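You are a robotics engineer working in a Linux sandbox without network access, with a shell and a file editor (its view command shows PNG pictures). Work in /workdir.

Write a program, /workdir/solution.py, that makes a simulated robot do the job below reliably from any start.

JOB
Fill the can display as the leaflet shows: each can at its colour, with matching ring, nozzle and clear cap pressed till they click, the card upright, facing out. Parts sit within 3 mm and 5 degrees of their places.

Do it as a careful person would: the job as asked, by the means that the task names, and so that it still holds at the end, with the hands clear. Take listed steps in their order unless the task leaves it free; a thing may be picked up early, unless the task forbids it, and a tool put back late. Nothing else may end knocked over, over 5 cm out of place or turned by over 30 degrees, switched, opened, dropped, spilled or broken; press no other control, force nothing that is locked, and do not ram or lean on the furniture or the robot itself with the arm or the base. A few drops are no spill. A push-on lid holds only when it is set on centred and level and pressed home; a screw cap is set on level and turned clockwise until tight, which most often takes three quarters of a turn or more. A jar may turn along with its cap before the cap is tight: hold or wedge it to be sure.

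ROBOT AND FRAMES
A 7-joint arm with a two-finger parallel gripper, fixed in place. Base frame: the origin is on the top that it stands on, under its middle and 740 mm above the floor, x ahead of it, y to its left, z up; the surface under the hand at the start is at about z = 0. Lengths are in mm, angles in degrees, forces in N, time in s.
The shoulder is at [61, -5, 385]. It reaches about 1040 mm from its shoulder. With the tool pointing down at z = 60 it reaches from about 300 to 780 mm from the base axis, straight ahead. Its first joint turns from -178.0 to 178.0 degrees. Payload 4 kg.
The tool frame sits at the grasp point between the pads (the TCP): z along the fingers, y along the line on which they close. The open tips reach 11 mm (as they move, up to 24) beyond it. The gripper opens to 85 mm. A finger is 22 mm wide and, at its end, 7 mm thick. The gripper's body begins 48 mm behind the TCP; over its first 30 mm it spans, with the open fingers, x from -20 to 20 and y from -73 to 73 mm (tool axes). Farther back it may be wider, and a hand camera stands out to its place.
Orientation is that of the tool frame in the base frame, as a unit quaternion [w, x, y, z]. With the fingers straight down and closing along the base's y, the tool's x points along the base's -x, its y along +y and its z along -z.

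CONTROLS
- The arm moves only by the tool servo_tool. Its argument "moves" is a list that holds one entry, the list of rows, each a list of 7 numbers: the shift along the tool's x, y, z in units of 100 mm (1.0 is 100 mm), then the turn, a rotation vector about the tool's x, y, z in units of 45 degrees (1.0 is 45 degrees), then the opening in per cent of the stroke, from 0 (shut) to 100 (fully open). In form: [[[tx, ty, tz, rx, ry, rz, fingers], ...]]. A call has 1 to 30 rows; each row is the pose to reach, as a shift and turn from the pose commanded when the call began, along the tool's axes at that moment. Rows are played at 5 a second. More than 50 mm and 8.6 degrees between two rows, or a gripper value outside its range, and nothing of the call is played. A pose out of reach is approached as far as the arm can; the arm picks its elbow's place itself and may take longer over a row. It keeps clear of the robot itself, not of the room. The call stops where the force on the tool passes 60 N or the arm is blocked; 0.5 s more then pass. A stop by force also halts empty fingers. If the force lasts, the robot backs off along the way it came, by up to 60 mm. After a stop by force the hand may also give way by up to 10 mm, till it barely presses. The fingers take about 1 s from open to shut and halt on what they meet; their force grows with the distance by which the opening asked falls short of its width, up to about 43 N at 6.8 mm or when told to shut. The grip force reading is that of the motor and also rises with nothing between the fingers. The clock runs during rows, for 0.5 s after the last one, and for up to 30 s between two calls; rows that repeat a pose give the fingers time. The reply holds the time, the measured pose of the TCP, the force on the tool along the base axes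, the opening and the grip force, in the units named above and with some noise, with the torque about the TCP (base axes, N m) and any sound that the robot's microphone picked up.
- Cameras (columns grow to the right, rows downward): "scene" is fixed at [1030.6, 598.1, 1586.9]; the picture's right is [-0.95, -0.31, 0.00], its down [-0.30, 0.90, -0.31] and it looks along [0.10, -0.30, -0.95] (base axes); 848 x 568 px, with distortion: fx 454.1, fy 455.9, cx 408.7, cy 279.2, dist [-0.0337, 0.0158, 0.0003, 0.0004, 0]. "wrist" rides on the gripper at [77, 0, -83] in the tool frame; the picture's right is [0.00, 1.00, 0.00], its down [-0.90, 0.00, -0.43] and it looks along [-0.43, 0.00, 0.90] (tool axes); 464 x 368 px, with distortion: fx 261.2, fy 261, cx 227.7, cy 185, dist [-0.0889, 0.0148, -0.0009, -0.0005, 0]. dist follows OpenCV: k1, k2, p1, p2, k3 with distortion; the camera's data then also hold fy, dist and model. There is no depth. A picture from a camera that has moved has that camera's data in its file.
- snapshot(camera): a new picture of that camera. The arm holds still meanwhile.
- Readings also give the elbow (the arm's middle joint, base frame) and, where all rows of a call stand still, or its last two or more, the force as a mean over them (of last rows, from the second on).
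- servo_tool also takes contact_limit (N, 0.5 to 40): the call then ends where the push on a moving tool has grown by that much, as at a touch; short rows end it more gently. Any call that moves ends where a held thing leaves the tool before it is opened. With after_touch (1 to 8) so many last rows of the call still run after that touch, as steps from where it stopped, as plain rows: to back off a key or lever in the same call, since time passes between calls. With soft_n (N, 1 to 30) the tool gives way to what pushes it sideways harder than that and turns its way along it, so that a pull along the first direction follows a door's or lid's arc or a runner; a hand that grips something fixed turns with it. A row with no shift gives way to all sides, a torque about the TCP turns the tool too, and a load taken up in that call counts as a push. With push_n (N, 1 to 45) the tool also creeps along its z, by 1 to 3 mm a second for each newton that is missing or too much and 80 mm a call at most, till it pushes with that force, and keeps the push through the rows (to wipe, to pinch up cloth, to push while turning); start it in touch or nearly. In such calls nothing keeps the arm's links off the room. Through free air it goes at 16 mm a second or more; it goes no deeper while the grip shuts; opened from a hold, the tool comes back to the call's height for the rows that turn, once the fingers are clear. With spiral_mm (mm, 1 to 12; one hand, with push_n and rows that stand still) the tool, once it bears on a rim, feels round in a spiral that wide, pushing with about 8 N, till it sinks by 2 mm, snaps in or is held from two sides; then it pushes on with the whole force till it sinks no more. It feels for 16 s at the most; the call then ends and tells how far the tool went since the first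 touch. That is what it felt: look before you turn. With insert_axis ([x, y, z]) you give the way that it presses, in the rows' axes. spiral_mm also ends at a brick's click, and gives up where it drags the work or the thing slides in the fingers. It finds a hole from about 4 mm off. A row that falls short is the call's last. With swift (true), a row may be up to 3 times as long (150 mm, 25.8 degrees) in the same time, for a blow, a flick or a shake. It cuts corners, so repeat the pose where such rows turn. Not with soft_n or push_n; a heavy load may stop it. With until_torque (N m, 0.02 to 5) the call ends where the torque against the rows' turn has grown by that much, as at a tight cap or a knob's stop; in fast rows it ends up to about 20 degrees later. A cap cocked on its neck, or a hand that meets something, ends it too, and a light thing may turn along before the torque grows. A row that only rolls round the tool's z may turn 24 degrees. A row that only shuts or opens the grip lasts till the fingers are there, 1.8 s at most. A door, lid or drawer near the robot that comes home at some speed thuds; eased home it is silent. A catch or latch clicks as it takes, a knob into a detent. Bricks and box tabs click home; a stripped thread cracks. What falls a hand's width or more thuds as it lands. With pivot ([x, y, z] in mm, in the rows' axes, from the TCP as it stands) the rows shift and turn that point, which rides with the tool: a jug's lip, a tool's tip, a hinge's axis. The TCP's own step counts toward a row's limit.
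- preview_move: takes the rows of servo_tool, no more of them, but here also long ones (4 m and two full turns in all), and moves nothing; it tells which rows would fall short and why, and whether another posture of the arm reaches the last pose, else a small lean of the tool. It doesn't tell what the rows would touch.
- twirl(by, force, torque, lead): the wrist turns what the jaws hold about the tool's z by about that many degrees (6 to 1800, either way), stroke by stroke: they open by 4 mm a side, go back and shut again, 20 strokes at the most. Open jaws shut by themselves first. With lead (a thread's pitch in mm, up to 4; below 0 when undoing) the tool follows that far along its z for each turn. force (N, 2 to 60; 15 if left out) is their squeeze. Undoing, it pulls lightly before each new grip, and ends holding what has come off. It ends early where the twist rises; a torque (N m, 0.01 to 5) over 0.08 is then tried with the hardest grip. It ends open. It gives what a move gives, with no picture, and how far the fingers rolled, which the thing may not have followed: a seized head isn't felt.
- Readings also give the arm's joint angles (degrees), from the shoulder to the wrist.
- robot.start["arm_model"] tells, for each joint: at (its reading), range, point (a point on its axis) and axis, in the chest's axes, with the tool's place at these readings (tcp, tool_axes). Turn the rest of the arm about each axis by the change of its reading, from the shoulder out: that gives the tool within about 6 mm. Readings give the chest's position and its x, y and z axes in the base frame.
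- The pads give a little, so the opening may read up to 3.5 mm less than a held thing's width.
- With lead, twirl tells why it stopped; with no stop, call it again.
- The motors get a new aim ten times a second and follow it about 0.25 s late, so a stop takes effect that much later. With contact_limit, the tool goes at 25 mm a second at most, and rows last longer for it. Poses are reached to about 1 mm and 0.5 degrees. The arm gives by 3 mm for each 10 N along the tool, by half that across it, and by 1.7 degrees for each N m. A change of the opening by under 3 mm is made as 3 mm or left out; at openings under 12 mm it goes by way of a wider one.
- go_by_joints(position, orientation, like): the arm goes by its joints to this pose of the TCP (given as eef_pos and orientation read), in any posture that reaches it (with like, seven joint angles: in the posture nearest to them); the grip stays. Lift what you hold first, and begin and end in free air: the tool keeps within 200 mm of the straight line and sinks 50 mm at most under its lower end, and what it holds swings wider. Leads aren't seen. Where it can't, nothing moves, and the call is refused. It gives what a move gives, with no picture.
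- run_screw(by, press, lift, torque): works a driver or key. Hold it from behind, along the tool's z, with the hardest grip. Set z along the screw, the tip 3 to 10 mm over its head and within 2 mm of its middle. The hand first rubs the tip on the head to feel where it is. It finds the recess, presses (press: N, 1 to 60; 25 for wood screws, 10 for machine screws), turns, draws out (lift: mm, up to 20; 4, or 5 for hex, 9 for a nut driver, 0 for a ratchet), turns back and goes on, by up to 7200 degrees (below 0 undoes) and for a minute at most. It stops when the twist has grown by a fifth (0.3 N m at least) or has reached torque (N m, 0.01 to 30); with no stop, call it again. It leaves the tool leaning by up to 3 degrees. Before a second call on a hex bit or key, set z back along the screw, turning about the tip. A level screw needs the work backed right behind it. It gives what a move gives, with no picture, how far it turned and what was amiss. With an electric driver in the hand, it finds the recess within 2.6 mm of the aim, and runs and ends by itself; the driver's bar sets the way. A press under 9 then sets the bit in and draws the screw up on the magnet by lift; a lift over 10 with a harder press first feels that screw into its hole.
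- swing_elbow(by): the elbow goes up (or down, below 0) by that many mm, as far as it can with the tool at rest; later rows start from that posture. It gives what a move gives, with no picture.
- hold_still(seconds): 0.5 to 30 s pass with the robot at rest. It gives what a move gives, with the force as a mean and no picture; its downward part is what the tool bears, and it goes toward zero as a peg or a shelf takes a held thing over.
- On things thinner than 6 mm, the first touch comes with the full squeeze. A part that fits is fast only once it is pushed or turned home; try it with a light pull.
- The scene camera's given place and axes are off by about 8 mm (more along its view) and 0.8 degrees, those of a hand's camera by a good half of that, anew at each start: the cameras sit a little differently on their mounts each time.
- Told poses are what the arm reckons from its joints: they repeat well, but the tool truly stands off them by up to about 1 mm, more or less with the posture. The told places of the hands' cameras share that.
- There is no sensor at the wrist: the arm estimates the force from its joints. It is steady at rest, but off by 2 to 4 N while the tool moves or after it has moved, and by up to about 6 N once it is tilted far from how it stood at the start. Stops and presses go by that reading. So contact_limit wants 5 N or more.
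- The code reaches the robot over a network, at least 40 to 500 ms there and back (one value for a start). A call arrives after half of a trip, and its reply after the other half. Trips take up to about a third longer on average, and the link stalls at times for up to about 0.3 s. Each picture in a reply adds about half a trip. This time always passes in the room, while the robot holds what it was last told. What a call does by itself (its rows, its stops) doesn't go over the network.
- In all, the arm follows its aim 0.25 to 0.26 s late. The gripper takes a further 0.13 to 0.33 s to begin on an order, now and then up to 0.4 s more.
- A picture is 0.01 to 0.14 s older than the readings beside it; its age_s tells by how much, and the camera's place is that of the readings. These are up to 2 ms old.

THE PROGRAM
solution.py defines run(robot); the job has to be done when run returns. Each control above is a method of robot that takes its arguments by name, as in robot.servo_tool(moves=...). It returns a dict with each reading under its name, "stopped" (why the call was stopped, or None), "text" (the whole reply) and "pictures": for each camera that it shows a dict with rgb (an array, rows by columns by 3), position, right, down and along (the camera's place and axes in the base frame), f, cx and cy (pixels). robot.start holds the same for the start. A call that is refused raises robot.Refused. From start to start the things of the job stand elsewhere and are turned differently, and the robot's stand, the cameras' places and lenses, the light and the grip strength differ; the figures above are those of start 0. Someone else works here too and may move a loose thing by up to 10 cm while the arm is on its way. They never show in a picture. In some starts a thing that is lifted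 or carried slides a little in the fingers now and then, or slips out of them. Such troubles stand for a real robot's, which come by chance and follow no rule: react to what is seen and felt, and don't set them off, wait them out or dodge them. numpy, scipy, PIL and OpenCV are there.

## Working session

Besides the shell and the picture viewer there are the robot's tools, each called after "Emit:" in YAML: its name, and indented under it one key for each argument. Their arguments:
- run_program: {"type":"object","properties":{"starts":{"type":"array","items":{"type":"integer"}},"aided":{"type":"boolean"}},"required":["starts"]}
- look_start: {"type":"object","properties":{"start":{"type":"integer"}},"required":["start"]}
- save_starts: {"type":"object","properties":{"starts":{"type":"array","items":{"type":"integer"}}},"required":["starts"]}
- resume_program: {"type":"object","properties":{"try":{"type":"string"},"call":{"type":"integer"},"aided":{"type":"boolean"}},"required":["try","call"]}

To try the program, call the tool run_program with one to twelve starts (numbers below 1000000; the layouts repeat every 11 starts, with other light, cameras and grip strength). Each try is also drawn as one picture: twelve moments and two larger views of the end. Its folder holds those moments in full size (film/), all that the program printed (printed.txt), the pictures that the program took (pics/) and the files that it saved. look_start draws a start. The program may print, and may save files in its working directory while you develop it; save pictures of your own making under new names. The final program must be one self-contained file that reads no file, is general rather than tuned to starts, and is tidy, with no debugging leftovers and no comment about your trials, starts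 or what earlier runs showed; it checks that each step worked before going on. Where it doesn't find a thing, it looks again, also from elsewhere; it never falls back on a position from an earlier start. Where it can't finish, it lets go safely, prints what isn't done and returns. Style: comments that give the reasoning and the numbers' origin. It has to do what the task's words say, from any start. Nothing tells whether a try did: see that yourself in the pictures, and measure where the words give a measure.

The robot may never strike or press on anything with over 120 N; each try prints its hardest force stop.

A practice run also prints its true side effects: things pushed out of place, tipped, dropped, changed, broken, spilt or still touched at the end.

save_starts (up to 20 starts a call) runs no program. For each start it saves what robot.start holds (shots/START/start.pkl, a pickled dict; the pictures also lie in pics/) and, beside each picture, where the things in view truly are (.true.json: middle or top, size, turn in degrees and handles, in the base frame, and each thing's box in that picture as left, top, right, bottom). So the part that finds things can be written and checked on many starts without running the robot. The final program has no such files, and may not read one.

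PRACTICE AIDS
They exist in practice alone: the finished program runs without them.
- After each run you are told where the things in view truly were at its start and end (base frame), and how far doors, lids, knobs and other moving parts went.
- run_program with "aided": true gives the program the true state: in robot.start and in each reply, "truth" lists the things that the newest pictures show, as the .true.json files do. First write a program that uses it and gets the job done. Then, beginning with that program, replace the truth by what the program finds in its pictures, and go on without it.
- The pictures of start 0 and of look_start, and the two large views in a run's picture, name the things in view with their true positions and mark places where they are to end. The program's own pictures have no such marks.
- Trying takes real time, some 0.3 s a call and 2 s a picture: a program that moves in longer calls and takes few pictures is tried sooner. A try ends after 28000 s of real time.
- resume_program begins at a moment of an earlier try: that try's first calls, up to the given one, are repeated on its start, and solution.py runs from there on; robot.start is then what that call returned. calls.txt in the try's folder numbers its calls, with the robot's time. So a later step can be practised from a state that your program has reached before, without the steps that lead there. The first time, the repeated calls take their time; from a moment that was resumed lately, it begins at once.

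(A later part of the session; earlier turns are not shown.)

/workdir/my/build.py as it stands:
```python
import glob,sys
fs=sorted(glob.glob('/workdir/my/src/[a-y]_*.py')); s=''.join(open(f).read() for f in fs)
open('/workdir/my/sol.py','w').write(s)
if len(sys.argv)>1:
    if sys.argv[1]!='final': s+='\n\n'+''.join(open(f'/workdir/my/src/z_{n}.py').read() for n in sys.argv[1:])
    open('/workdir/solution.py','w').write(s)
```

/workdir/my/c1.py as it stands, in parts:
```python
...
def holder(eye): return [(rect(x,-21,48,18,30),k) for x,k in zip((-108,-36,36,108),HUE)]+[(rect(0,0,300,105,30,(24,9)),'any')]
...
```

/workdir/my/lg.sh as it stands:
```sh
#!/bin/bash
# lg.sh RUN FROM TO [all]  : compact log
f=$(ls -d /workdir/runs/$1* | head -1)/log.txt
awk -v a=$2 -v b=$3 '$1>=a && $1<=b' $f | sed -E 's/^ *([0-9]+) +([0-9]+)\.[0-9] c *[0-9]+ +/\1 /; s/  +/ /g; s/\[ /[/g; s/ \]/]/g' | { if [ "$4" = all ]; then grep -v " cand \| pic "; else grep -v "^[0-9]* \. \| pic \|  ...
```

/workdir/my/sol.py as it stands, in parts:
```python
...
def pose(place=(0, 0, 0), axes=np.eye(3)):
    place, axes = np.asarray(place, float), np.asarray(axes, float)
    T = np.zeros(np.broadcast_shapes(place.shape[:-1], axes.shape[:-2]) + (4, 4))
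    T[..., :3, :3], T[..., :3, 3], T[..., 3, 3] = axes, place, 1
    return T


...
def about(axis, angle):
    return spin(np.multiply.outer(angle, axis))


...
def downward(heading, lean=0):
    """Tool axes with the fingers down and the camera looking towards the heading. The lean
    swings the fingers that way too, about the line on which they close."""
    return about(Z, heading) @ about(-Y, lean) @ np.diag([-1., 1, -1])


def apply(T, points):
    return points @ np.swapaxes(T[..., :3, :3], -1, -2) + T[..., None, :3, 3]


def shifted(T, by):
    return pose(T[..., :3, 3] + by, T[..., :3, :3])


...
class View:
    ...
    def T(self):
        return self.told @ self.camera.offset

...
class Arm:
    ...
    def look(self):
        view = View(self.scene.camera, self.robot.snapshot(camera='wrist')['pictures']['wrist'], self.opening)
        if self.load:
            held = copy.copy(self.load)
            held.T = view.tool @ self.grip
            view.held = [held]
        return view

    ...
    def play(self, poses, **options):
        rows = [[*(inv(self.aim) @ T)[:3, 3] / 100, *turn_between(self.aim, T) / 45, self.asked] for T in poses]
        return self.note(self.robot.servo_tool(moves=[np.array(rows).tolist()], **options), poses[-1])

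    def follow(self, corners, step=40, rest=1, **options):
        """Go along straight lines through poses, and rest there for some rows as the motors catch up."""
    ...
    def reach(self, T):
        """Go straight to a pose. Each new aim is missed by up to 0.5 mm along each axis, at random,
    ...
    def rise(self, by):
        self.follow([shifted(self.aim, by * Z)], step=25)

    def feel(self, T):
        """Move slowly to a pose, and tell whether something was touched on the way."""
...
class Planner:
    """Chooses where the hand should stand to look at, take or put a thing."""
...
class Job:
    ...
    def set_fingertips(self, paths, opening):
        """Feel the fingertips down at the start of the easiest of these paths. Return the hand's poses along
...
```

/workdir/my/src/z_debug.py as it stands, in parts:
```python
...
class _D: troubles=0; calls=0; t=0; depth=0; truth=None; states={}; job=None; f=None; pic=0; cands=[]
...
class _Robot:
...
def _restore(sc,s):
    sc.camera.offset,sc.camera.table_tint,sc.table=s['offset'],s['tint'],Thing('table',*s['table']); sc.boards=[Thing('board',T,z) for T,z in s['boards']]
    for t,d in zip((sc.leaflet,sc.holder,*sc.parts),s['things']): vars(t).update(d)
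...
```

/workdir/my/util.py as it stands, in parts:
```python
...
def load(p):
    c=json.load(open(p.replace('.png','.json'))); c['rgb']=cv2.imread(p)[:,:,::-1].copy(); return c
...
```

Emit:
resume_program:
  try: "022_start26"
  call: 632
  aided: true

```text
start 26: the program ran to its end; ended at 1139 s after 18 calls; force stops 0; side effects: none; picture: runs/024_start26/film.png
truly, at the start (base frame, mm): can display holder middle [557.0, 90.0, 15.0], turned 141.0 degrees; red pocket can middle [763.0, -201.0, 71.0], turned 144.0 degrees; yellow pocket can middle [820.0, -102.0, 71.0], turned -136.0 degrees; green pocket can middle [684.0, -85.0, 71.0], turned 131.0 degrees; blue pocket can middle [761.0, -42.0, 71.0], turned -136.0 degrees; display card middle [851.0, -13.0, 41.0], turned 134.0 degrees; red colour ring middle [456.0, 266.0, 14.0], turned -95.0 degrees; spray nozzle middle [380.0, 405.0, 16.0], turned -117.0 degrees; clear overcap middle [323.0, 421.0, 28.0], turned -65.0 degrees; yellow colour ring middle [337.0, 193.0, 14.0], turned 135.0 degrees; spray nozzle middle [365.0, 342.0, 16.0], turned 5.0 degrees; clear overcap middle [351.0, 504.0, 20.0], turned -123.0 degrees; green colour ring middle [525.0, 340.0, 14.0], turned 41.0 degrees; spray nozzle middle [352.0, 280.0, 16.0], turned -172.0 degrees; clear overcap middle [204.0, 358.0, 20.0], turned 63.0 degrees; blue colour ring middle [390.0, 237.0, 14.0], turned -129.0 degrees
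truly, at the end (base frame, mm): can display holder middle [557.0, 90.0, 15.0], turned 141.0 degrees; red pocket can middle [630.0, 9.0, 71.0], turned 166.0 degrees; yellow pocket can middle [574.0, 54.0, 71.0], turned -134.0 degrees; green pocket can middle [518.0, 99.0, 71.0], turned 155.0 degrees; blue pocket can middle [462.0, 144.0, 71.0], turned -120.0 degrees; display card middle [326.0, 423.0, 2.0], turned 44.0 degrees; red colour ring middle [630.0, 9.0, 118.0], turned -156.0 degrees; clear overcap middle [574.0, 54.0, 128.0], turned -115.0 degrees; yellow colour ring middle [574.0, 54.0, 118.0], turned 110.0 degrees; clear overcap middle [518.0, 99.0, 128.0], turned -180.0 degrees; green colour ring middle [518.0, 99.0, 118.0], turned 9.0 degrees; clear overcap middle [462.0, 144.0, 128.0], turned -11.0 degrees; blue colour ring middle [462.0, 144.0, 118.0], turned -111.0 degrees; clear overcap middle [630.0, 9.0, 128.0], turned -130.0 degrees; cap board middle [395.0, 296.0, 4.0], turned 134.0 degrees; label feeder middle [52.0, 328.0, -192.0], turned 135.0 degrees
EXP start finger 108.9 1.0 {'card': [67.0, 2.0, 90.0], 'oard': [-106.9, 4.0, 0.0]}
EXP [4, 8, 12, 16, 19] finger -18.1 64.2 {'card': [18.2, 2.0, 90.0], 'oard': [-118.9, 4.0, 0.0]}
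EXP up finger -18.2 84.6 {'card': [18.2, 2.0, 90.0], 'oard': [-118.9, 4.0, 0.0]}
EXP [4, 7, 9, 11, 13] finger -24.4 64.7 {'card': [6.9, 2.0, 90.0], 'oard': [-131.0, 4.0, 0.0]}
EXP up finger -24.5 83.6 {'card': [6.9, 2.0, 90.0], 'oard': [-131.0, 4.0, 0.0]}
EXP [4, 8, 12, 16, 19] finger -42.7 64.9 {'card': [-41.9, 32.0, 3.0], 'oard': [-146.5, 4.0, 0.0]}
EXP up finger -42.2 84.1 {'card': [-41.9, 33.0, 3.0], 'oard': [-146.5, 4.0, 0.0]}
EXP knocked finger -36.5 85.8 {'card': [-7.9, 2.0, 90.0], 'oard': [-146.5, 4.0, 0.0]}
```

```bash
cd /workdir/my; cat slips.py; python slips.py 018 019 020 2>&1 | tail -40
```

```text
# every grasp: part, seconds held, slip / slide
import glob,re,sys,numpy as np
for d in sorted(sum([glob.glob('/workdir/runs/%s*'%a) for a in sys.argv[1:]],[])):
    out=[]; part=None; t0=None; n=0; held=0
    for l in open(d+'/log.txt'):
        w=l.split()
        if len(w)<3 or not w[0].isdigit(): continue
        t=float(w[1])
        if '#### PART' in l: part=l.split('PART')[1].split(); part=part[1] if part[0] in('red','yellow','green','blue') else part[0]
        if ' took ' in l: t0=t; n+=1; out.append(part[:2] if part!='card' else 'CARD' ); out[-1]={'can':'C','ring':'r','nozzle':'n','cap':'p','card':'K'}[part]; e0=None
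        if 'slipped' in l: out[-1]+='!%.0fs@%.0f'%(t-t0,t)
        m=re.search(r' grip \[.*ERR \[(.*?)\]',l)
        if m:
            e=np.array([float(x) for x in m.group(1).split()])
            if 2.5<np.linalg.norm(e)<25 and '~' not in out[-1]: out[-1]+='~%.0f'%e[2]
    print(d.split('/')[-1],' '.join(out))
018_start12 C!2s@162 C!1s@210 C C C C r r r r n n n n p p p p K K!2s@1127
018_start16 
018_start18 C C C C r r r r n n~1
018_start20 C C!2s@262 C!1s@307 C C C!1s@482 C C r r r r n n n n p p p p K K~-0 K~-0 K~0
019_start16 
019_start22 
019_start23 
019_start24 
019_start25 
019_start26 
019_start27 
019_start28 
019_start29 
019_start30 
019_start31 
019_start32 
020_start26 C C C C r r r r n n n n p p p p K!8s@1041
020_start33 C C C
020_start34 
020_start35 C!3s@197 C!2s@235 C~8 C C C C C r r r r n n n n p p p p K!12s@1460
020_start36 C C C C r r r r n n n n p p p p!5s@888 p K!2s@970 K
020_start37 C C C C r r r r n n n n p p p p K K
020_start38 C C C C r r r r n n n
020_start39 C C C
020_start40 C~0 C C C r r r r n n n n
020_start41 C C C C r r r r n n n n p p p p K K
020_start42 C!1s@221 C C C C C~2 r r r r n n n n p p p~-2 p K K~-0
020_start43 C!2s@178 C C C
```

```bash
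cd /workdir/my; W=150 ./lg.sh 020_start26 584 594 all; echo; W=150 ./lg.sh 020_start35 912 926 all; echo; grep -n "slipped" ../runs/020_start36/log.txt ../runs/018_start12/log.txt | cut -c1-100
```

```text
584 . go_by [849.1 -10.8 125.7] F [-0.9 -0.8 -0.7] op 20.1 g 0.0 q [5 77 -1 25 18 66 124] 
585 place card [851.7 -13.1 40.5] t0 y134 ERR [0.7 -0.1 -0.5] tilt 0/0 dyaw0.2 pres 0.97 1.00
586 . servo 3 [849.2 -10.9 126.1] F [-0.5 -1. -0.8] op 20.1 g 0.1 q 
587 . servo 15 T [849.4 -11.3 76.] F [-0.5 -0.9 -0.3] op 20.1 g 0.1 q 
588 place card [851.6 -13.1 40.5] t0 y134 ERR [0.6 -0.1 -0.5] tilt 0/0 dyaw0.3 pres 0.89 1.00
589 . servo 3 [849.4 -11.2 76.2] F [-0.6 -0.9 -0.3] op 20.1 g 0.0 q 
590 . servo 2 [849.4 -11.2 76.1] F [-0.6 -0.9 -0.3] op 4.0 g 30.3 q 
590 took [20.7 0. 64.9] pitch -159.9
591 . servo 4 [849.2 -10.7 136.5] F [0. -1.2 -0.3] op 4.0 g 29.9 q 
591 > deliver card True
591 bring False [372. 342.1 76.1] lean20 head-132 q [48. 54. 0. 79. 0. 67. 0.]
592 . go_by [390.4 341.5 129.5] F [-0.9 -0.8 -0.4] op 0.0 g 27.3 q [46 55 0 76 2 69 3] the held thing left the tool; the commanded pose is now the mea
592 !! TROUBLE the card slipped out of the fingers
592 > pick card
593 . servo 2 [390.6 341.5 129.4] F [-1. -0.9 -0.2] op 85.2 g 0.1 q 
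593 > inspect card
593 > search card
594 . go_by [430.5 382. 234.8] F [-1.1 -2.1 -0.9] op 85.2 g 0.0 q [46 44 0 74 0 70 -1] 

912 = card [897.9 -73.2 40.5] t0 y131 ERR [-0.1 -0.2 -0.5] tilt 0/0 dyaw0.5 pres [0.9, 0.86]
912 take c8.5 [888.5 -62.6 79.5] lean30 head-49 q [4. 82. 0. 16. 26. 65. 120.]
913 . servo 2 [868.5 -45.3 137.1] F [1.7 -1.1 -0.3] op 20.0 g 0.0 q 
914 . go_by [888.5 -62.8 128.7] F [-2. -0.7 2.3] op 20.0 g 0.1 q [4 82 -1 17 28 64 119] 
915 place card [898.2 -74. 40.5] t0 y131 ERR [0.2 -1. -0.5] tilt 0/0 dyaw0.2 pres 0.94 1.00
916 . servo 3 [888.9 -63. 128.7] F [-0.5 -1.2 1.2] op 20.0 g 0.0 q 
917 . servo 15 T [889. -63.7 79.2] F [0.8 0.2 2.5] op 20.0 g 0.0 q 
918 place card [898.5 -74.3 40.5] t0 y131 ERR [0.5 -1.3 -0.5] tilt 0/0 dyaw0.0 pres 0.55 1.00
919 . servo 3 [889. -63.7 79.2] F [0.9 0.3 2.4] op 20.0 g 0.0 q 
920 . servo 2 [889. -63.7 79.2] F [1.1 0.3 2.2] op 4.1 g 24.3 q 
920 took [23.5 0. 68.7] pitch -149.8
921 . servo 4 [889.1 -63.7 139.4] F [-1.3 0.2 1.] op 4.1 g 24.1 q 
921 > deliver card True
921 bring False [482. 267.6 79.2] lean30 head-148 q [32. 66. 0. 54. 0. 90. 0.]
922 . go_by [697.5 140.3 373.4] F [0.1 -1.5 -0.7] op 4.1 g 24.3 q [18 43 0 50 13 78 60] 
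923 . go_by [355.3 187.9 494.8] F [2.5 0.8 -2.1] op 4.1 g 24.0 q [31 5 -1 85 0 90 0] 
924 . go_by [453.7 249.7 347.9] F [0.2 -0.6 -0.6] op 0.0 g 21.8 q [32 35 -1 70 0 90 0] the held thing left the tool; the commanded pose is now the mea
924 !! TROUBLE the card slipped out of the fingers
924 > pick card
925 . servo 2 [453.6 249.7 347.8] F [0.2 -0.6 -0.6] op 85.3 g 0.0 q 
925 > inspect card
925 > search card
926 . go_by [503.1 278.5 234.] F [-0.8 0.6 -1.] op 85.3 g 0.1 q [32 43 0 76 0 68 -2] 

../runs/020_start36/log.txt:914: 520  888.3 c  86   !! TROUBLE the cap slipped out of the fingers
../runs/020_start36/log.txt:990: 567  969.8 c  89   !! TROUBLE the card slipped out of the fingers
../runs/018_start12/log.txt:141:  50  162.0 c  56   !! TROUBLE the green can slipped out of the fing
../runs/018_start12/log.txt:174:  72  209.7 c  58   !! TROUBLE the green can slipped out of the fing
../runs/018_start12/log.txt:1075: 648 1126.6 c  87     !! TROUBLE the card slipped out of the finger
```

```bash
cd /workdir/my; cat > src/z_exp2.py <<'EOF'

def run(robot):
    r=_Robot(robot); job=Job(r); arm=job.arm
    S=pickle.load(open('/workdir/runs/022_start26/states.pkl','rb')); _restore(job.scene,S[629]); arm.unknown_below=0; arm.asked=100*50/85
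    _D.calls=632
    out=np.array([-1,1,0])/2**.5; side=np.cross(Z,out); base=arm.T
    origin=np.array([317.9,426.1,0]); lat=[0]
    def tell():
        arm.look(); tr=_D.truth; res={}
        if isinstance(tr,dict): tr=tr.get('things') or [t for v in tr.values() for t in (v['things'] if isinstance(v,dict) else v)]
        for t in tr:
            if 'card' in t['name'] or 'cap board' in t['name']: res[t['name'][-4:]]=((t['centre']-origin)@out,t['centre'][2],t.get('tilt'),(t['centre']-origin)@side,t['yaw'])
        return res
    def at(across,up):
        p=origin+out*(across+11)+side*lat[0]; return pose([p[0],p[1],21+up],base[:3,:3])
    res=tell(); b0=res['oard'][0]
    for slope,step in [(1,5),(1,10),(1,20),(.7,5),(.7,10),(.7,20)]*3:
        edge=res['oard'][0]-b0-1.5; lat[0]=res['card'][3]; far=res['card'][0]+45
        arm.follow([at(far,arm.T[2,3]-21),at(far,.6)],rest=2)
        top=np.arctan(slope); H=65*np.sin(top); give=4+slope*H-65*(1-np.cos(top))
        t=np.linspace(top,np.pi/2,6)[1:]
        P=[at(edge+61,.6),at(edge+61-slope*H,H)]+[at(edge+2-give+62*np.cos(a)+3*np.sin(a),62*np.sin(a)) for a in t]
        poses=[]
        for a,b in zip([arm.aim,*P],P):
            n=int(norm((b-a)[:3,3])/(step if b is P[1] else 13))+1; poses+=[pose(a[:3,3]+(b-a)[:3,3]*k/n,a[:3,:3]) for k in range(1,n+1)]
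        arm.play(poses+poses[-1:]*2); fin=(arm.T[:3,3]-origin)@out-11; arm.rise(20); new=tell()
        print(slope,step,'UP' if new['card'][1]>20 else '--','board %.1f of %.1f'%(res['oard'][0]-new['oard'][0],give),'card-finger %.1f tilt %.0f z %.0f yaw %.0f %.0f'%(new['card'][0]-fin,new['card'][2],new['card'][1],new['card'][4],new['oard'][4]))
        res=new
        if res['card'][1]>20:
            c=res['card'][0]
            arm.follow([at(c-40,85),at(c-40,50),at(c+5,50),at(c+5,85)],step=15)
        elif res['card'][1]>5: break
        e=res['oard'][0]-b0; lat[0]=res['oard'][3]
        arm.follow([at(e-45,85),at(e-45,12)],rest=2); arm.feel(at(e-45,0)); z=arm.T[2,3]-21
        arm.follow([at(-45+5,z)],step=7,rest=2,push_n=7); arm.follow([at(-40,40),at(90,40)]); res=tell()
EOF
python build.py debug exp2
```

```text
(no output)
```

Emit:
resume_program:
  try: "022_start26"
  call: 632
  aided: true

```text
start 26: the program ran to its end; ended at 1350 s after 163 calls; force stops 1, the hardest at 60 N; side effects: none; picture: runs/025_start26/film.png
truly, at the start (base frame, mm): can display holder middle [557.0, 90.0, 15.0], turned 141.0 degrees; red pocket can middle [763.0, -201.0, 71.0], turned 144.0 degrees; yellow pocket can middle [820.0, -102.0, 71.0], turned -136.0 degrees; green pocket can middle [684.0, -85.0, 71.0], turned 131.0 degrees; blue pocket can middle [761.0, -42.0, 71.0], turned -136.0 degrees; display card middle [851.0, -13.0, 41.0], turned 134.0 degrees; red colour ring middle [456.0, 266.0, 14.0], turned -95.0 degrees; spray nozzle middle [380.0, 405.0, 16.0], turned -117.0 degrees; clear overcap middle [323.0, 421.0, 28.0], turned -65.0 degrees; yellow colour ring middle [337.0, 193.0, 14.0], turned 135.0 degrees; spray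 nozzle middle [365.0, 342.0, 16.0], turned 5.0 degrees; clear overcap middle [351.0, 504.0, 20.0], turned -123.0 degrees; green colour ring middle [525.0, 340.0, 14.0], turned 41.0 degrees; spray nozzle middle [352.0, 280.0, 16.0], turned -172.0 degrees; clear overcap middle [204.0, 358.0, 20.0], turned 63.0 degrees; blue colour ring middle [390.0, 237.0, 14.0], turned -129.0 degrees
truly, at the end (base frame, mm): can display holder middle [557.0, 90.0, 15.0], turned 141.0 degrees; red pocket can middle [631.0, 8.0, 71.0], turned 166.0 degrees; yellow pocket can middle [574.0, 54.0, 71.0], turned -134.0 degrees; green pocket can middle [518.0, 99.0, 71.0], turned 155.0 degrees; blue pocket can middle [462.0, 144.0, 71.0], turned -120.0 degrees; display card middle [335.0, 457.0, 2.0], turned 28.0 degrees; red colour ring middle [631.0, 8.0, 118.0], turned -156.0 degrees; clear overcap middle [574.0, 54.0, 128.0], turned -115.0 degrees; yellow colour ring middle [574.0, 54.0, 118.0], turned 110.0 degrees; clear overcap middle [518.0, 99.0, 128.0], turned -180.0 degrees; green colour ring middle [518.0, 99.0, 118.0], turned 9.0 degrees; clear overcap middle [462.0, 144.0, 128.0], turned -11.0 degrees; blue colour ring middle [462.0, 144.0, 118.0], turned -111.0 degrees; clear overcap middle [631.0, 8.0, 128.0], turned -130.0 degrees; cap board middle [346.0, 308.0, 4.0], turned 114.0 degrees; label feeder middle [52.0, 328.0, -192.0], turned 135.0 degrees
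1 5 -- board 19.1 of 30.9 card-finger 39.4 tilt 90 z 2 yaw 45 135
1 10 -- board 38.2 of 30.9 card-finger 15.8 tilt 90 z 2 yaw 40 130
1 20 -- board 28.3 of 30.9 card-finger 18.1 tilt 90 z 2 yaw 34 124
0.7 5 -- board 0.0 of 18.3 card-finger 26.4 tilt 90 z 2 yaw 32 116
0.7 10 -- board 0.0 of 18.3 card-finger 23.2 tilt 90 z 2 yaw 30 114
0.7 20 -- board 0.0 of 18.3 card-finger 23.2 tilt 90 z 2 yaw 29 114
1 5 -- board 0.0 of 30.9 card-finger 34.6 tilt 90 z 2 yaw 29 114
1 10 -- board 0.0 of 30.9 card-finger 34.9 tilt 90 z 2 yaw 29 114
1 20 -- board 0.0 of 30.9 card-finger 34.5 tilt 90 z 2 yaw 29 114
0.7 5 -- board 0.0 of 18.3 card-finger 22.1 tilt 90 z 2 yaw 29 114
0.7 10 -- board 0.0 of 18.3 card-finger 22.0 tilt 90 z 2 yaw 29 114
0.7 20 -- board 0.0 of 18.3 card-finger 22.2 tilt 90 z 2 yaw 29 114
1 5 -- board 0.0 of 30.9 card-finger 34.7 tilt 90 z 2 yaw 29 114
1 10 -- board 0.0 of 30.9 card-finger 34.1 tilt 90 z 2 yaw 29 114
1 20 -- board 0.0 of 30.9 card-finger 34.3 tilt 90 z 2 yaw 29 114
0.7 5 -- board 0.0 of 18.3 card-finger 21.7 tilt 90 z 2 yaw 29 114
0.7 10 -- board 0.0 of 18.3 card-finger 20.9 tilt 90 z 2 yaw 28 114
0.7 20 -- board 0.0 of 18.3 card-finger 20.1 tilt 90 z 2 yaw 28 114
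```

```bash
cd /workdir/my; grep -n "60 N\|force on the tool pass" ../runs/025_start26/log.txt | cut -c1-220 | head -3; cat > src/z_exp2.py <<'EOF'

def _truth(job):
    job.arm.look(); tr=_D.truth
    if isinstance(tr,dict): tr=tr.get('things') or [t for v in tr.values() for t in (v['things'] if isinstance(v,dict) else v)]
    return {k:t for t in tr for k in ('card','holder') if k in t['name']}
def _place(pl):
    return pl.scene.holder.T@pose([0,-52.5,2],about(Z,-90)@about(Y,90)@about(Z,90*np.sign(pl.scene.card.T[2,1])))
Planner.tipping_place=_place
def _tip(job,place):
    arm=job.arm; out=place[:3,2]; origin=place[:3,3]*[1,1,0]
    axes=downward(np.degrees(np.arctan2(out[1],out[0])))
    def at(across,up,z0=21): 
        p=origin+out*(across+11); return pose([p[0],p[1],z0+up],axes)
    job.set_fingertips(pose(origin+out*140,axes)[None,None],50); z0=arm.T[2,3]; arm.reach(at(129,1,z0))
    print('READY',_D.calls,_D.t,origin,out,z0)
    rest=arm.force
    for x in (75,70,66,64,63,62,61,60,58,56):
        arm.follow([at(x,1,z0)],step=8,rest=3); t=_truth(job)
        print(x,'%.1f'%((arm.T[:3,3]-origin)@out-11),'F %.1f'%((arm.force-rest)@out),[(k,'%.1f'%((v['centre']-origin)@out)) for k,v in t.items()])
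    raise RuntimeError
Job.tip_card_up=_tip
EOF
python build.py debug exp2
```

```text
155: 787 1339.7 c   1  . servo 6  [294.8 495.7  21.3] F [-2.2 -1.7  9.1] op 49.9 g 0.2 q  stopped in row 6: the force on the tool passed its limit at 60 N (the readings are from after the stop); the commanded pose is now
```

Emit:
resume_program:
  try: "020_start26"
  call: 593
  aided: true

```text
start 26: the program ran to its end; ended at 1167 s after 72 calls; force stops 0; side effects: cd card is still touched; picture: runs/026_start26/film.png
truly, at the start (base frame, mm): can display holder middle [557.0, 90.0, 15.0], turned 141.0 degrees; red pocket can middle [763.0, -201.0, 71.0], turned 144.0 degrees; yellow pocket can middle [820.0, -102.0, 71.0], turned -136.0 degrees; green pocket can middle [684.0, -85.0, 71.0], turned 131.0 degrees; blue pocket can middle [761.0, -42.0, 71.0], turned -136.0 degrees; display card middle [851.0, -13.0, 41.0], turned 134.0 degrees; red colour ring middle [456.0, 266.0, 14.0], turned -95.0 degrees; spray nozzle middle [380.0, 405.0, 16.0], turned -117.0 degrees; clear overcap middle [323.0, 421.0, 28.0], turned -65.0 degrees; yellow colour ring middle [337.0, 193.0, 14.0], turned 135.0 degrees; spray nozzle middle [365.0, 342.0, 16.0], turned 5.0 degrees; clear overcap middle [351.0, 504.0, 20.0], turned -123.0 degrees; green colour ring middle [525.0, 340.0, 14.0], turned 41.0 degrees; spray nozzle middle [352.0, 280.0, 16.0], turned -172.0 degrees; clear overcap middle [204.0, 358.0, 20.0], turned 63.0 degrees; blue colour ring middle [390.0, 237.0, 14.0], turned -129.0 degrees
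truly, at the end (base frame, mm): can display holder middle [557.0, 90.0, 15.0], turned 141.0 degrees; yellow pocket can middle [574.0, 54.0, 71.0], turned -134.0 degrees; green pocket can middle [518.0, 99.0, 71.0], turned 156.0 degrees; blue pocket can middle [461.0, 144.0, 71.0], turned -120.0 degrees; display card middle [604.0, 161.0, 4.0], turned -39.0 degrees; clear overcap middle [574.0, 54.0, 128.0], turned -115.0 degrees; clear overcap middle [518.0, 99.0, 128.0], turned -180.0 degrees; green colour ring middle [518.0, 99.0, 118.0], turned 9.0 degrees; clear overcap middle [461.0, 144.0, 128.0], turned -11.0 degrees; blue colour ring middle [461.0, 144.0, 118.0], turned -111.0 degrees; cap board middle [368.0, 325.0, 4.0], turned 135.0 degrees; can board middle [787.0, -76.0, 10.0], turned 134.0 degrees; can display leaflet middle [382.0, -143.0, 133.0], turned 125.0 degrees
truly, parts that move: first print browser page turns from -55 (shut) to 55 (open) degrees: -44 at the start, -44 to -44 on the way, -44 at the end
READY 645 1150.3 [590.8 131.8   0. ] [ 0.6  0.8 -0. ] 21.1
75 75.1 F 0.8 [('holder', '-53.7'), ('card', '41.7')]
70 70.1 F 0.5 [('holder', '-53.7'), ('card', '37.5')]
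66 65.7 F 0.6 [('holder', '-53.7'), ('card', '33.1')]
64 64.7 F 1.4 [('holder', '-53.7'), ('card', '31.7')]
63 64.4 F 3.3 [('holder', '-53.7'), ('card', '31.7')]
62 64.1 F 3.9 [('holder', '-53.7'), ('card', '31.7')]
61 64.0 F 5.3 [('holder', '-53.7'), ('card', '31.7')]
60 64.1 F 7.4 [('holder', '-53.7'), ('card', '31.7')]
58 64.0 F 8.6 [('holder', '-53.7'), ('card', '31.7')]
56 63.3 F 9.3 [('holder', '-53.7'), ('card', '31.1')]
  ~~~~~~~~~~~~~~~^^
  File "solution.py", line 1815, in stand_card
    self.tip_card_up(place)
    ~~~~~~~~~~~~~~~~^^^^^^^
  File "solution.py", line 2280, in _tip
    raise RuntimeError
RuntimeError
```

```bash
cd /workdir/my; cat > src/z_exp2.py <<'EOF'

def _truth(job):
    job.arm.look(); tr=_D.truth
    if isinstance(tr,dict): tr=tr.get('things') or [t for v in tr.values() for t in (v['things'] if isinstance(v,dict) else v)]
    return {k:t for t in tr for k in ('display card','holder') if k in t['name']}
def run(robot):
    r=_Robot(robot); job=Job(r); arm=job.arm
    S=pickle.load(open('/workdir/runs/026_start26/states.pkl','rb')); _restore(job.scene,S[max(n for n in S if n<645)]); arm.unknown_below=0; arm.asked=100*50/85
    _D.calls=645
    H=job.scene.holder.T; out=-H[:3,1]; side=H[:3,0]; origin=apply(H,np.array([[0,-52.5,0]]))[0]*[1,1,0]; axes=downward(np.degrees(np.arctan2(out[1],out[0]))); lat=[0]
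    def at(across,up):
        p=origin+out*(across+11)+side*lat[0]; return pose([p[0],p[1],21.1+up],axes)
    for pre,da in [(2,10),(2,6),(3,10),(3,15),(1.5,10),(2,10),(2,6),(3,10),(3,15)]:
        arm.reach(at(90,1.3)); t=arm.feel(at(55,1.3)); edge=(arm.T[:3,3]-origin)@out-11-65
        a=np.radians(np.r_[0,0:91:da])
        arm.follow([at(edge+(65-pre)*np.cos(x)+2.5*np.sin(x),(65-pre)*np.sin(x)+1.3*np.cos(x)) for x in a],rest=2)
        fin=(arm.T[:3,3]-origin)@out-11; f=arm.force; arm.rise(20); T=_truth(job); c=T['display card']
        print(pre,da,t,'edge %.1f fin %.1f'%(edge,fin),f,'card %.1f z %.0f tilt %.0f yaw %.0f'%((c['centre']-origin)@out,c['centre'][2],c['tilt'],c['yaw']),T.get('holder',{}).get('centre'))
        lat[0]=(c['centre']-origin)@side
        if c['centre'][2]>20:
            arm.follow([at(-26,85),at(-26,60),at(0,60),at(0,85)],step=15)
            c=_truth(job)['display card']; lat[0]=(c['centre']-origin)@side
        if c['centre'][2]>5 or (c['centre']-origin)@out>53: print('stop',c); break
        arm.follow([at(90,85),at(90,10)])
EOF
python build.py debug exp2
```

```text
(no output)
```

Emit:
resume_program:
  try: "026_start26"
  call: 645
  aided: true

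```text
start 26: the program ran to its end; ended at 1256 s after 66 calls; force stops 0; side effects: none; picture: runs/027_start26/film.png
truly, at the start (base frame, mm): can display holder middle [557.0, 90.0, 15.0], turned 141.0 degrees; red pocket can middle [763.0, -201.0, 71.0], turned 144.0 degrees; yellow pocket can middle [820.0, -102.0, 71.0], turned -136.0 degrees; green pocket can middle [684.0, -85.0, 71.0], turned 131.0 degrees; blue pocket can middle [761.0, -42.0, 71.0], turned -136.0 degrees; display card middle [851.0, -13.0, 41.0], turned 134.0 degrees; red colour ring middle [456.0, 266.0, 14.0], turned -95.0 degrees; spray nozzle middle [380.0, 405.0, 16.0], turned -117.0 degrees; clear overcap middle [323.0, 421.0, 28.0], turned -65.0 degrees; yellow colour ring middle [337.0, 193.0, 14.0], turned 135.0 degrees; spray nozzle middle [365.0, 342.0, 16.0], turned 5.0 degrees; clear overcap middle [351.0, 504.0, 20.0], turned -123.0 degrees; green colour ring middle [525.0, 340.0, 14.0], turned 41.0 degrees; spray nozzle middle [352.0, 280.0, 16.0], turned -172.0 degrees; clear overcap middle [204.0, 358.0, 20.0], turned 63.0 degrees; blue colour ring middle [390.0, 237.0, 14.0], turned -129.0 degrees
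truly, at the end (base frame, mm): can display holder middle [557.0, 90.0, 15.0], turned 141.0 degrees; yellow pocket can middle [574.0, 54.0, 71.0], turned -134.0 degrees; green pocket can middle [518.0, 99.0, 71.0], turned 156.0 degrees; blue pocket can middle [461.0, 144.0, 71.0], turned -120.0 degrees; display card middle [604.0, 163.0, 2.0], turned -39.0 degrees; clear overcap middle [574.0, 54.0, 128.0], turned -115.0 degrees; clear overcap middle [518.0, 99.0, 128.0], turned -180.0 degrees; green colour ring middle [518.0, 99.0, 118.0], turned 9.0 degrees; clear overcap middle [461.0, 144.0, 128.0], turned -11.0 degrees; blue colour ring middle [461.0, 144.0, 118.0], turned -111.0 degrees; cap board middle [368.0, 325.0, 4.0], turned 135.0 degrees; can board middle [787.0, -76.0, 10.0], turned 134.0 degrees; can display leaflet middle [382.0, -143.0, 133.0], turned 125.0 degrees
2 10 True edge -0.9 fin -0.2 [0.5 0.9 2.2] card 1.3 z 33 tilt 4 yaw -39 [557.0, 90.0, 15.0]
2 6 True edge -1.1 fin 1.7 [ 0.  -1.5 -0.9] card 31.9 z 2 tilt 90 yaw -39 [557.0, 90.0, 15.0]
3 10 True edge -1.1 fin 0.9 [ 0.7 -0.3 -0.7] card 33.3 z 2 tilt 90 yaw -40 [557.0, 90.0, 15.0]
3 15 True edge -0.9 fin 1.1 [ 0.3 -1.2 -0.1] card 31.3 z 2 tilt 90 yaw -39 [557.0, 90.0, 15.0]
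1.5 10 True edge -1.1 fin 0.9 [-0.9 -0.1  0.2] card 31.9 z 2 tilt 90 yaw -39 [557.0, 90.0, 15.0]
2 10 True edge -1.4 fin 0.7 [ 0.1 -0.1 -0.6] card 31.1 z 2 tilt 90 yaw -39 [557.0, 90.0, 15.0]
2 6 True edge -2.1 fin 0.0 [-1.1 -1.  -0.9] card 31.1 z 2 tilt 90 yaw -39 [557.0, 90.0, 15.0]
3 10 True edge -1.8 fin 0.9 [ 0.5 -0.4 -1.1] card 31.9 z 2 tilt 90 yaw -38 [557.0, 90.0, 15.0]
3 15 True edge -1.7 fin 0.7 [ 0.7 -0.8  2.9] card 0.7 z 33 tilt 0 yaw -39 [557.0, 90.0, 15.0]
```

```bash
cd /workdir/my; python - <<'EOF'
s=open('src/z_exp2.py').read()
s=s[:s.index("    for pre,da in")]+'''    for pre,z0 in ((3,1.3),(3,.5)):
        arm.reach(at(90,z0)); t=arm.feel(at(55,z0)); edge=(arm.T[:3,3]-origin)@out-11-65; f0=arm.force
        for a in (0,2,4,7,10,15,20,30,40,50):
            x=np.radians(a); arm.follow([at(edge+(65-pre)*np.cos(x)+2.5*np.sin(x),(65-pre)*np.sin(x)+z0*np.cos(x))],rest=2)
            f=arm.force; c=_truth(job)['display card']
            print(a,'finger %.1f %.1f'%((arm.T[:3,3]-origin)@out-11-edge,arm.T[2,3]-21.1),'F %.1f %.1f'%(f@out,f[2]),'card %.1f z %.0f tilt %.0f'%((c['centre']-origin)@out-edge,c['centre'][2],90-c['tilt']))
            if a>5 and c['tilt']>88: break
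        arm.follow([at(90,arm.T[2,3]-21),at(90,10)])
'''
open('src/z_exp2.py','w').write(s)
EOF
python build.py debug exp2
```

```text
(no output)
```

Emit:
resume_program:
  try: "026_start26"
  call: 645
  aided: true

```text
start 26: the program ran to its end; ended at 1187 s after 43 calls; force stops 0; side effects: none; picture: runs/028_start26/film.png
truly, at the start (base frame, mm): can display holder middle [557.0, 90.0, 15.0], turned 141.0 degrees; red pocket can middle [763.0, -201.0, 71.0], turned 144.0 degrees; yellow pocket can middle [820.0, -102.0, 71.0], turned -136.0 degrees; green pocket can middle [684.0, -85.0, 71.0], turned 131.0 degrees; blue pocket can middle [761.0, -42.0, 71.0], turned -136.0 degrees; display card middle [851.0, -13.0, 41.0], turned 134.0 degrees; red colour ring middle [456.0, 266.0, 14.0], turned -95.0 degrees; spray nozzle middle [380.0, 405.0, 16.0], turned -117.0 degrees; clear overcap middle [323.0, 421.0, 28.0], turned -65.0 degrees; yellow colour ring middle [337.0, 193.0, 14.0], turned 135.0 degrees; spray nozzle middle [365.0, 342.0, 16.0], turned 5.0 degrees; clear overcap middle [351.0, 504.0, 20.0], turned -123.0 degrees; green colour ring middle [525.0, 340.0, 14.0], turned 41.0 degrees; spray nozzle middle [352.0, 280.0, 16.0], turned -172.0 degrees; clear overcap middle [204.0, 358.0, 20.0], turned 63.0 degrees; blue colour ring middle [390.0, 237.0, 14.0], turned -129.0 degrees
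truly, at the end (base frame, mm): can display holder middle [557.0, 90.0, 15.0], turned 141.0 degrees; yellow pocket can middle [574.0, 54.0, 71.0], turned -134.0 degrees; green pocket can middle [518.0, 99.0, 71.0], turned 155.0 degrees; blue pocket can middle [462.0, 144.0, 71.0], turned -120.0 degrees; display card middle [603.0, 163.0, 2.0], turned -39.0 degrees; clear overcap middle [574.0, 54.0, 128.0], turned -115.0 degrees; clear overcap middle [518.0, 99.0, 128.0], turned -180.0 degrees; green colour ring middle [518.0, 99.0, 118.0], turned 9.0 degrees; clear overcap middle [462.0, 144.0, 128.0], turned -11.0 degrees; blue colour ring middle [462.0, 144.0, 118.0], turned -111.0 degrees; cap board middle [368.0, 325.0, 4.0], turned 135.0 degrees; can board middle [787.0, -76.0, 10.0], turned 134.0 degrees; can display leaflet middle [382.0, -143.0, 133.0], turned 125.0 degrees
0 finger 64.8 3.1 F 3.1 -1.2 card 32.8 z 3 tilt 2
2 finger 64.7 5.4 F 3.8 -0.3 card 32.8 z 4 tilt 4
4 finger 64.4 7.4 F 2.9 -0.8 card 32.8 z 5 tilt 6
7 finger 64.3 10.6 F 2.0 -1.8 card 32.8 z 7 tilt 8
10 finger 63.8 14.3 F 1.9 -0.1 card 32.8 z 8 tilt 12
15 finger 62.3 19.4 F 2.1 -0.6 card 31.3 z 11 tilt 17
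20 finger 60.8 24.4 F 3.1 -0.1 card 31.3 z 13 tilt 22
30 finger 56.1 34.5 F 3.0 0.0 card 28.5 z 18 tilt 32
40 finger 50.3 43.1 F 2.8 1.0 card 24.9 z 22 tilt 41
50 finger 42.6 50.6 F 3.2 2.6 card 22.1 z 26 tilt 51
0 finger 64.7 3.5 F 3.6 -0.8 card 32.7 z 3 tilt 1
2 finger 64.8 5.5 F 2.9 -0.1 card 32.0 z 4 tilt 3
4 finger 64.4 7.3 F 3.0 -0.6 card 32.0 z 4 tilt 4
7 finger 64.4 10.6 F 2.2 -1.8 card 32.0 z 6 tilt 7
10 finger 63.8 13.8 F 2.4 -0.9 card 32.0 z 8 tilt 10
15 finger 62.2 19.3 F 2.7 -1.1 card 32.0 z 10 tilt 16
20 finger 60.9 24.3 F 1.7 0.2 card 30.6 z 13 tilt 20
30 finger 54.5 33.0 F -0.8 -0.4 card 32.8 z 2 tilt 0
```

```bash
cd /workdir/my; python - <<'EOF'
s=open('src/z_exp2.py').read()
s=s[:s.index("    for pre,z0 in")]+'''    for pre,da in [(5,4),(6.5,4),(6.5,8),(5,2.5)]*3:
        arm.reach(at(90,1.)); t=arm.feel(at(55,1.)); edge=(arm.T[:3,3]-origin)@out-11-65; z=arm.T[2,3]-21.1
        a=np.r_[0,0,np.arange(0,50,da),np.linspace(50,90,7)]; R=65-np.interp(a,[30,90],[pre,3]); a=np.radians(a)
        arm.follow([at(edge+r*np.cos(x)+2.*np.sin(x),r*np.sin(x)) for x,r in zip(a,R)],rest=2)
        fin=(arm.T[:3,3]-origin)@out-11; f=arm.force; arm.rise(20); T=_truth(job); c=T['display card']
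        print(pre,da,t,'edge %.1f z %.1f fin %.1f'%(edge,z,fin),f,'card %.1f z %.0f tilt %.0f yaw %.0f'%((c['centre']-origin)@out,c['centre'][2],c['tilt'],c['yaw']),T.get('holder',{}).get('centre'))
        lat[0]=(c['centre']-origin)@side
        if c['centre'][2]>20:
            arm.follow([at(-26,85),at(-26,60),at(0,60),at(0,85)],step=15)
            c=_truth(job)['display card']; lat[0]=(c['centre']-origin)@side
        if c['centre'][2]>5 or (c['centre']-origin)@out>53: print('stop',c); break
        arm.follow([at(90,85),at(90,10)])
'''
open('src/z_exp2.py','w').write(s)
EOF
python build.py debug exp2
```

```text
(no output)
```

Emit:
resume_program:
  try: "026_start26"
  call: 645
  aided: true

```text
start 26: the program ran to its end; ended at 1316 s after 89 calls; force stops 0; side effects: none; picture: runs/029_start26/film.png
truly, at the start (base frame, mm): can display holder middle [557.0, 90.0, 15.0], turned 141.0 degrees; red pocket can middle [763.0, -201.0, 71.0], turned 144.0 degrees; yellow pocket can middle [820.0, -102.0, 71.0], turned -136.0 degrees; green pocket can middle [684.0, -85.0, 71.0], turned 131.0 degrees; blue pocket can middle [761.0, -42.0, 71.0], turned -136.0 degrees; display card middle [851.0, -13.0, 41.0], turned 134.0 degrees; red colour ring middle [456.0, 266.0, 14.0], turned -95.0 degrees; spray nozzle middle [380.0, 405.0, 16.0], turned -117.0 degrees; clear overcap middle [323.0, 421.0, 28.0], turned -65.0 degrees; yellow colour ring middle [337.0, 193.0, 14.0], turned 135.0 degrees; spray nozzle middle [365.0, 342.0, 16.0], turned 5.0 degrees; clear overcap middle [351.0, 504.0, 20.0], turned -123.0 degrees; green colour ring middle [525.0, 340.0, 14.0], turned 41.0 degrees; spray nozzle middle [352.0, 280.0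, 16.0], turned -172.0 degrees; clear overcap middle [204.0, 358.0, 20.0], turned 63.0 degrees; blue colour ring middle [390.0, 237.0, 14.0], turned -129.0 degrees
truly, at the end (base frame, mm): can display holder middle [556.0, 89.0, 15.0], turned 141.0 degrees; yellow pocket can middle [574.0, 53.0, 71.0], turned -134.0 degrees; green pocket can middle [517.0, 98.0, 71.0], turned 156.0 degrees; blue pocket can middle [461.0, 143.0, 71.0], turned -120.0 degrees; display card middle [604.0, 168.0, 2.0], turned -39.0 degrees; clear overcap middle [574.0, 53.0, 128.0], turned -115.0 degrees; clear overcap middle [517.0, 98.0, 128.0], turned -180.0 degrees; green colour ring middle [517.0, 98.0, 118.0], turned 10.0 degrees; clear overcap middle [461.0, 143.0, 128.0], turned -11.0 degrees; blue colour ring middle [461.0, 143.0, 118.0], turned -111.0 degrees; cap board middle [368.0, 325.0, 4.0], turned 135.0 degrees; can board middle [787.0, -76.0, 10.0], turned 134.0 degrees; can display leaflet middle [382.0, -143.0, 133.0], turned 125.0 degrees
5 4 True edge -1.1 z 2.7 fin -0.0 [ 0.7  0.8 -0.9] card 32.1 z 2 tilt 90 yaw -39 [557.0, 90.0, 15.0]
6.5 4 True edge -0.8 z 2.3 fin 1.9 [-0.1  0.4  5.3] card 33.5 z 4 tilt 87 yaw -39 [557.0, 90.0, 15.0]
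6.5 8 True edge -1.5 z 2.9 fin 0.3 [ 0.4 -1.4 -0.8] card 30.6 z 2 tilt 90 yaw -39 [557.0, 90.0, 15.0]
5 2.5 True edge -1.3 z 2.6 fin 1.7 [-1.2 -0.9  4. ] card 32.8 z 2 tilt 89 yaw -39 [557.0, 90.0, 15.0]
5 4 True edge -1.4 z 3.4 fin 0.4 [0.2 0.7 2.1] card 0.8 z 33 tilt 0 yaw -39 [557.0, 90.0, 15.0]
6.5 4 True edge -1.4 z 1.3 fin 0.9 [-1.   0.5  4.9] card 0.0 z 33 tilt 0 yaw -39 [556.0, 90.0, 15.0]
6.5 8 True edge -1.9 z 2.7 fin -0.6 [ 1.  -0.6 -1. ] card 31.4 z 2 tilt 90 yaw -38 [556.0, 89.0, 15.0]
5 2.5 True edge -2.3 z 3.2 fin -0.8 [-0.8  0.7 -1.8] card 30.8 z 2 tilt 90 yaw -39 [556.0, 89.0, 15.0]
5 4 True edge -2.2 z 2.8 fin -0.8 [-0.7 -0.8 -0.6] card 32.2 z 2 tilt 90 yaw -39 [556.0, 89.0, 15.0]
6.5 4 True edge -2.7 z 3.9 fin -0.9 [ 0.2  0.3 -0.7] card 30.2 z 2 tilt 90 yaw -39 [556.0, 89.0, 15.0]
6.5 8 True edge -2.3 z 3.7 fin -1.0 [ 0.3  0.  -0.9] card 30.2 z 2 tilt 90 yaw -39 [556.0, 89.0, 15.0]
5 2.5 True edge -2.6 z 3.1 fin -1.1 [1.1 0.3 2. ] card 1.8 z 33 tilt 1 yaw -39 [556.0, 89.0, 15.0]
```

```bash
cd /workdir/my; python - <<'EOF'
s=open('src/z_exp2.py').read()
s=s[:s.index("    for pre,da in")]+'''    def hand(across,up,drop,back):
        # finger A's tip at (across, up); B is lower by drop and further out by back
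        R=about(Z,np.degrees(np.arcsin(back/57)))@about(out,np.degrees(np.arcsin(drop/57)))
        along=np.cross(Z,out)       # A is on the +along side
        tip=origin+out*across+side*lat[0]+along*28.5+up*Z
        return pose(tip+R@(11*out-28.5*along+21.1*Z),R@axes)
    edge=-1
    for pre,z0,lift in [(5,-.5,15),(4,0,15),(5,-.5,11),(6,-1,15)]*3:
        arm.follow([hand(90,10,0,4)]); arm.reach(hand(90,1,0,4))
        P=[hand(edge+68,z0,0,4)]+[hand(edge+65-pre,z0,0,4)]*2
        for up in np.linspace(0,lift,6)[1:]: P+=[hand(edge+(65**2-up**2)**.5-pre,up+z0,max(up-2,0),4)]
        x=(65**2-lift**2)**.5-pre; drop=lift-2
        P+=[hand(edge+x+2,lift+z0,drop,0),hand(edge+x+4,lift+z0,drop,-4)]
        arm.follow(P,step=8,rest=1); c=_truth(job)['display card']; t1=90-c['tilt']
        P=[]
        for a in np.linspace(np.arcsin(lift/65),np.pi/2,10)[1:]:
            P+=[hand(edge+(65-pre)*np.cos(a)+4+np.interp(a,[1,np.pi/2],[0,-.5]),65*np.sin(a)+z0,drop,-4)]
        arm.follow(P,rest=2)
        f=arm.force; c=_truth(job)['display card']; t2=c['tilt']; arm.follow([shifted(arm.aim,8*out)]); arm.rise(20); T=_truth(job); c=T['display card']
        print(pre,z0,lift,'mid %.0f end %.0f'%(t1,t2),f,'card %.1f z %.0f tilt %.0f yaw %.0f'%((c['centre']-origin)@out,c['centre'][2],c['tilt'],c['yaw']),T.get('holder',{}).get('centre'))
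        lat[0]=(c['centre']-origin)@side
        if c['centre'][2]>20:
            arm.follow([at(-29,85),at(-29,60),at(5,60),at(5,85)],step=15)
            c=_truth(job)['display card']; lat[0]=(c['centre']-origin)@side
        if c['centre'][2]>5 or (c['centre']-origin)@out>53: print('stop',c); break
        arm.follow([at(90,85),at(90,10)])
'''
open('src/z_exp2.py','w').write(s)
EOF
python build.py debug exp2
```

```text
(no output)
```

Emit:
resume_program:
  try: "026_start26"
  call: 645
  aided: true

```text
start 26: the program crashed; ended at 1155 s after 4 calls; force stops 0; side effects: none; picture: runs/030_start26/film.png
truly, at the start (base frame, mm): can display holder middle [557.0, 90.0, 15.0], turned 141.0 degrees; red pocket can middle [763.0, -201.0, 71.0], turned 144.0 degrees; yellow pocket can middle [820.0, -102.0, 71.0], turned -136.0 degrees; green pocket can middle [684.0, -85.0, 71.0], turned 131.0 degrees; blue pocket can middle [761.0, -42.0, 71.0], turned -136.0 degrees; display card middle [851.0, -13.0, 41.0], turned 134.0 degrees; red colour ring middle [456.0, 266.0, 14.0], turned -95.0 degrees; spray nozzle middle [380.0, 405.0, 16.0], turned -117.0 degrees; clear overcap middle [323.0, 421.0, 28.0], turned -65.0 degrees; yellow colour ring middle [337.0, 193.0, 14.0], turned 135.0 degrees; spray nozzle middle [365.0, 342.0, 16.0], turned 5.0 degrees; clear overcap middle [351.0, 504.0, 20.0], turned -123.0 degrees; green colour ring middle [525.0, 340.0, 14.0], turned 41.0 degrees; spray nozzle middle [352.0, 280.0, 16.0], turned -172.0 degrees; clear overcap middle [204.0, 358.0, 20.0], turned 63.0 degrees; blue colour ring middle [390.0, 237.0, 14.0], turned -129.0 degrees
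truly, at the end (base frame, mm): can display holder middle [557.0, 90.0, 15.0], turned 141.0 degrees; yellow pocket can middle [574.0, 54.0, 71.0], turned -134.0 degrees; green pocket can middle [518.0, 99.0, 71.0], turned 155.0 degrees; blue pocket can middle [462.0, 144.0, 71.0], turned -120.0 degrees; display card middle [631.0, 193.0, 2.0], turned -35.0 degrees; clear overcap middle [574.0, 54.0, 128.0], turned -115.0 degrees; clear overcap middle [518.0, 99.0, 128.0], turned -180.0 degrees; green colour ring middle [518.0, 99.0, 118.0], turned 9.0 degrees; clear overcap middle [462.0, 144.0, 128.0], turned -11.0 degrees; blue colour ring middle [462.0, 144.0, 118.0], turned -111.0 degrees; cap board middle [368.0, 325.0, 4.0], turned 135.0 degrees; can board middle [787.0, -76.0, 10.0], turned 134.0 degrees; can display leaflet middle [382.0, -143.0, 133.0], turned 125.0 degrees
Traceback (most recent call last):
  File "solution.py", line 2281, in run
    arm.follow([hand(90,10,0,4)]); arm.reach(hand(90,1,0,4))
                                   ~~~~~~~~~^^^^^^^^^^^^^^^^
  File "solution.py", line 1277, in reach
    raise Trouble('the hand met something on its way')
<run_path>.Trouble: the hand met something on its way
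```

```bash
cd /workdir/my; sed -i 's/^    edge=-1$/    edge=-1; arm.follow([at(75,1.3),at(90,1.3)],step=10)/' src/z_exp2.py; python build.py debug exp2
```

```text
(no output)
```

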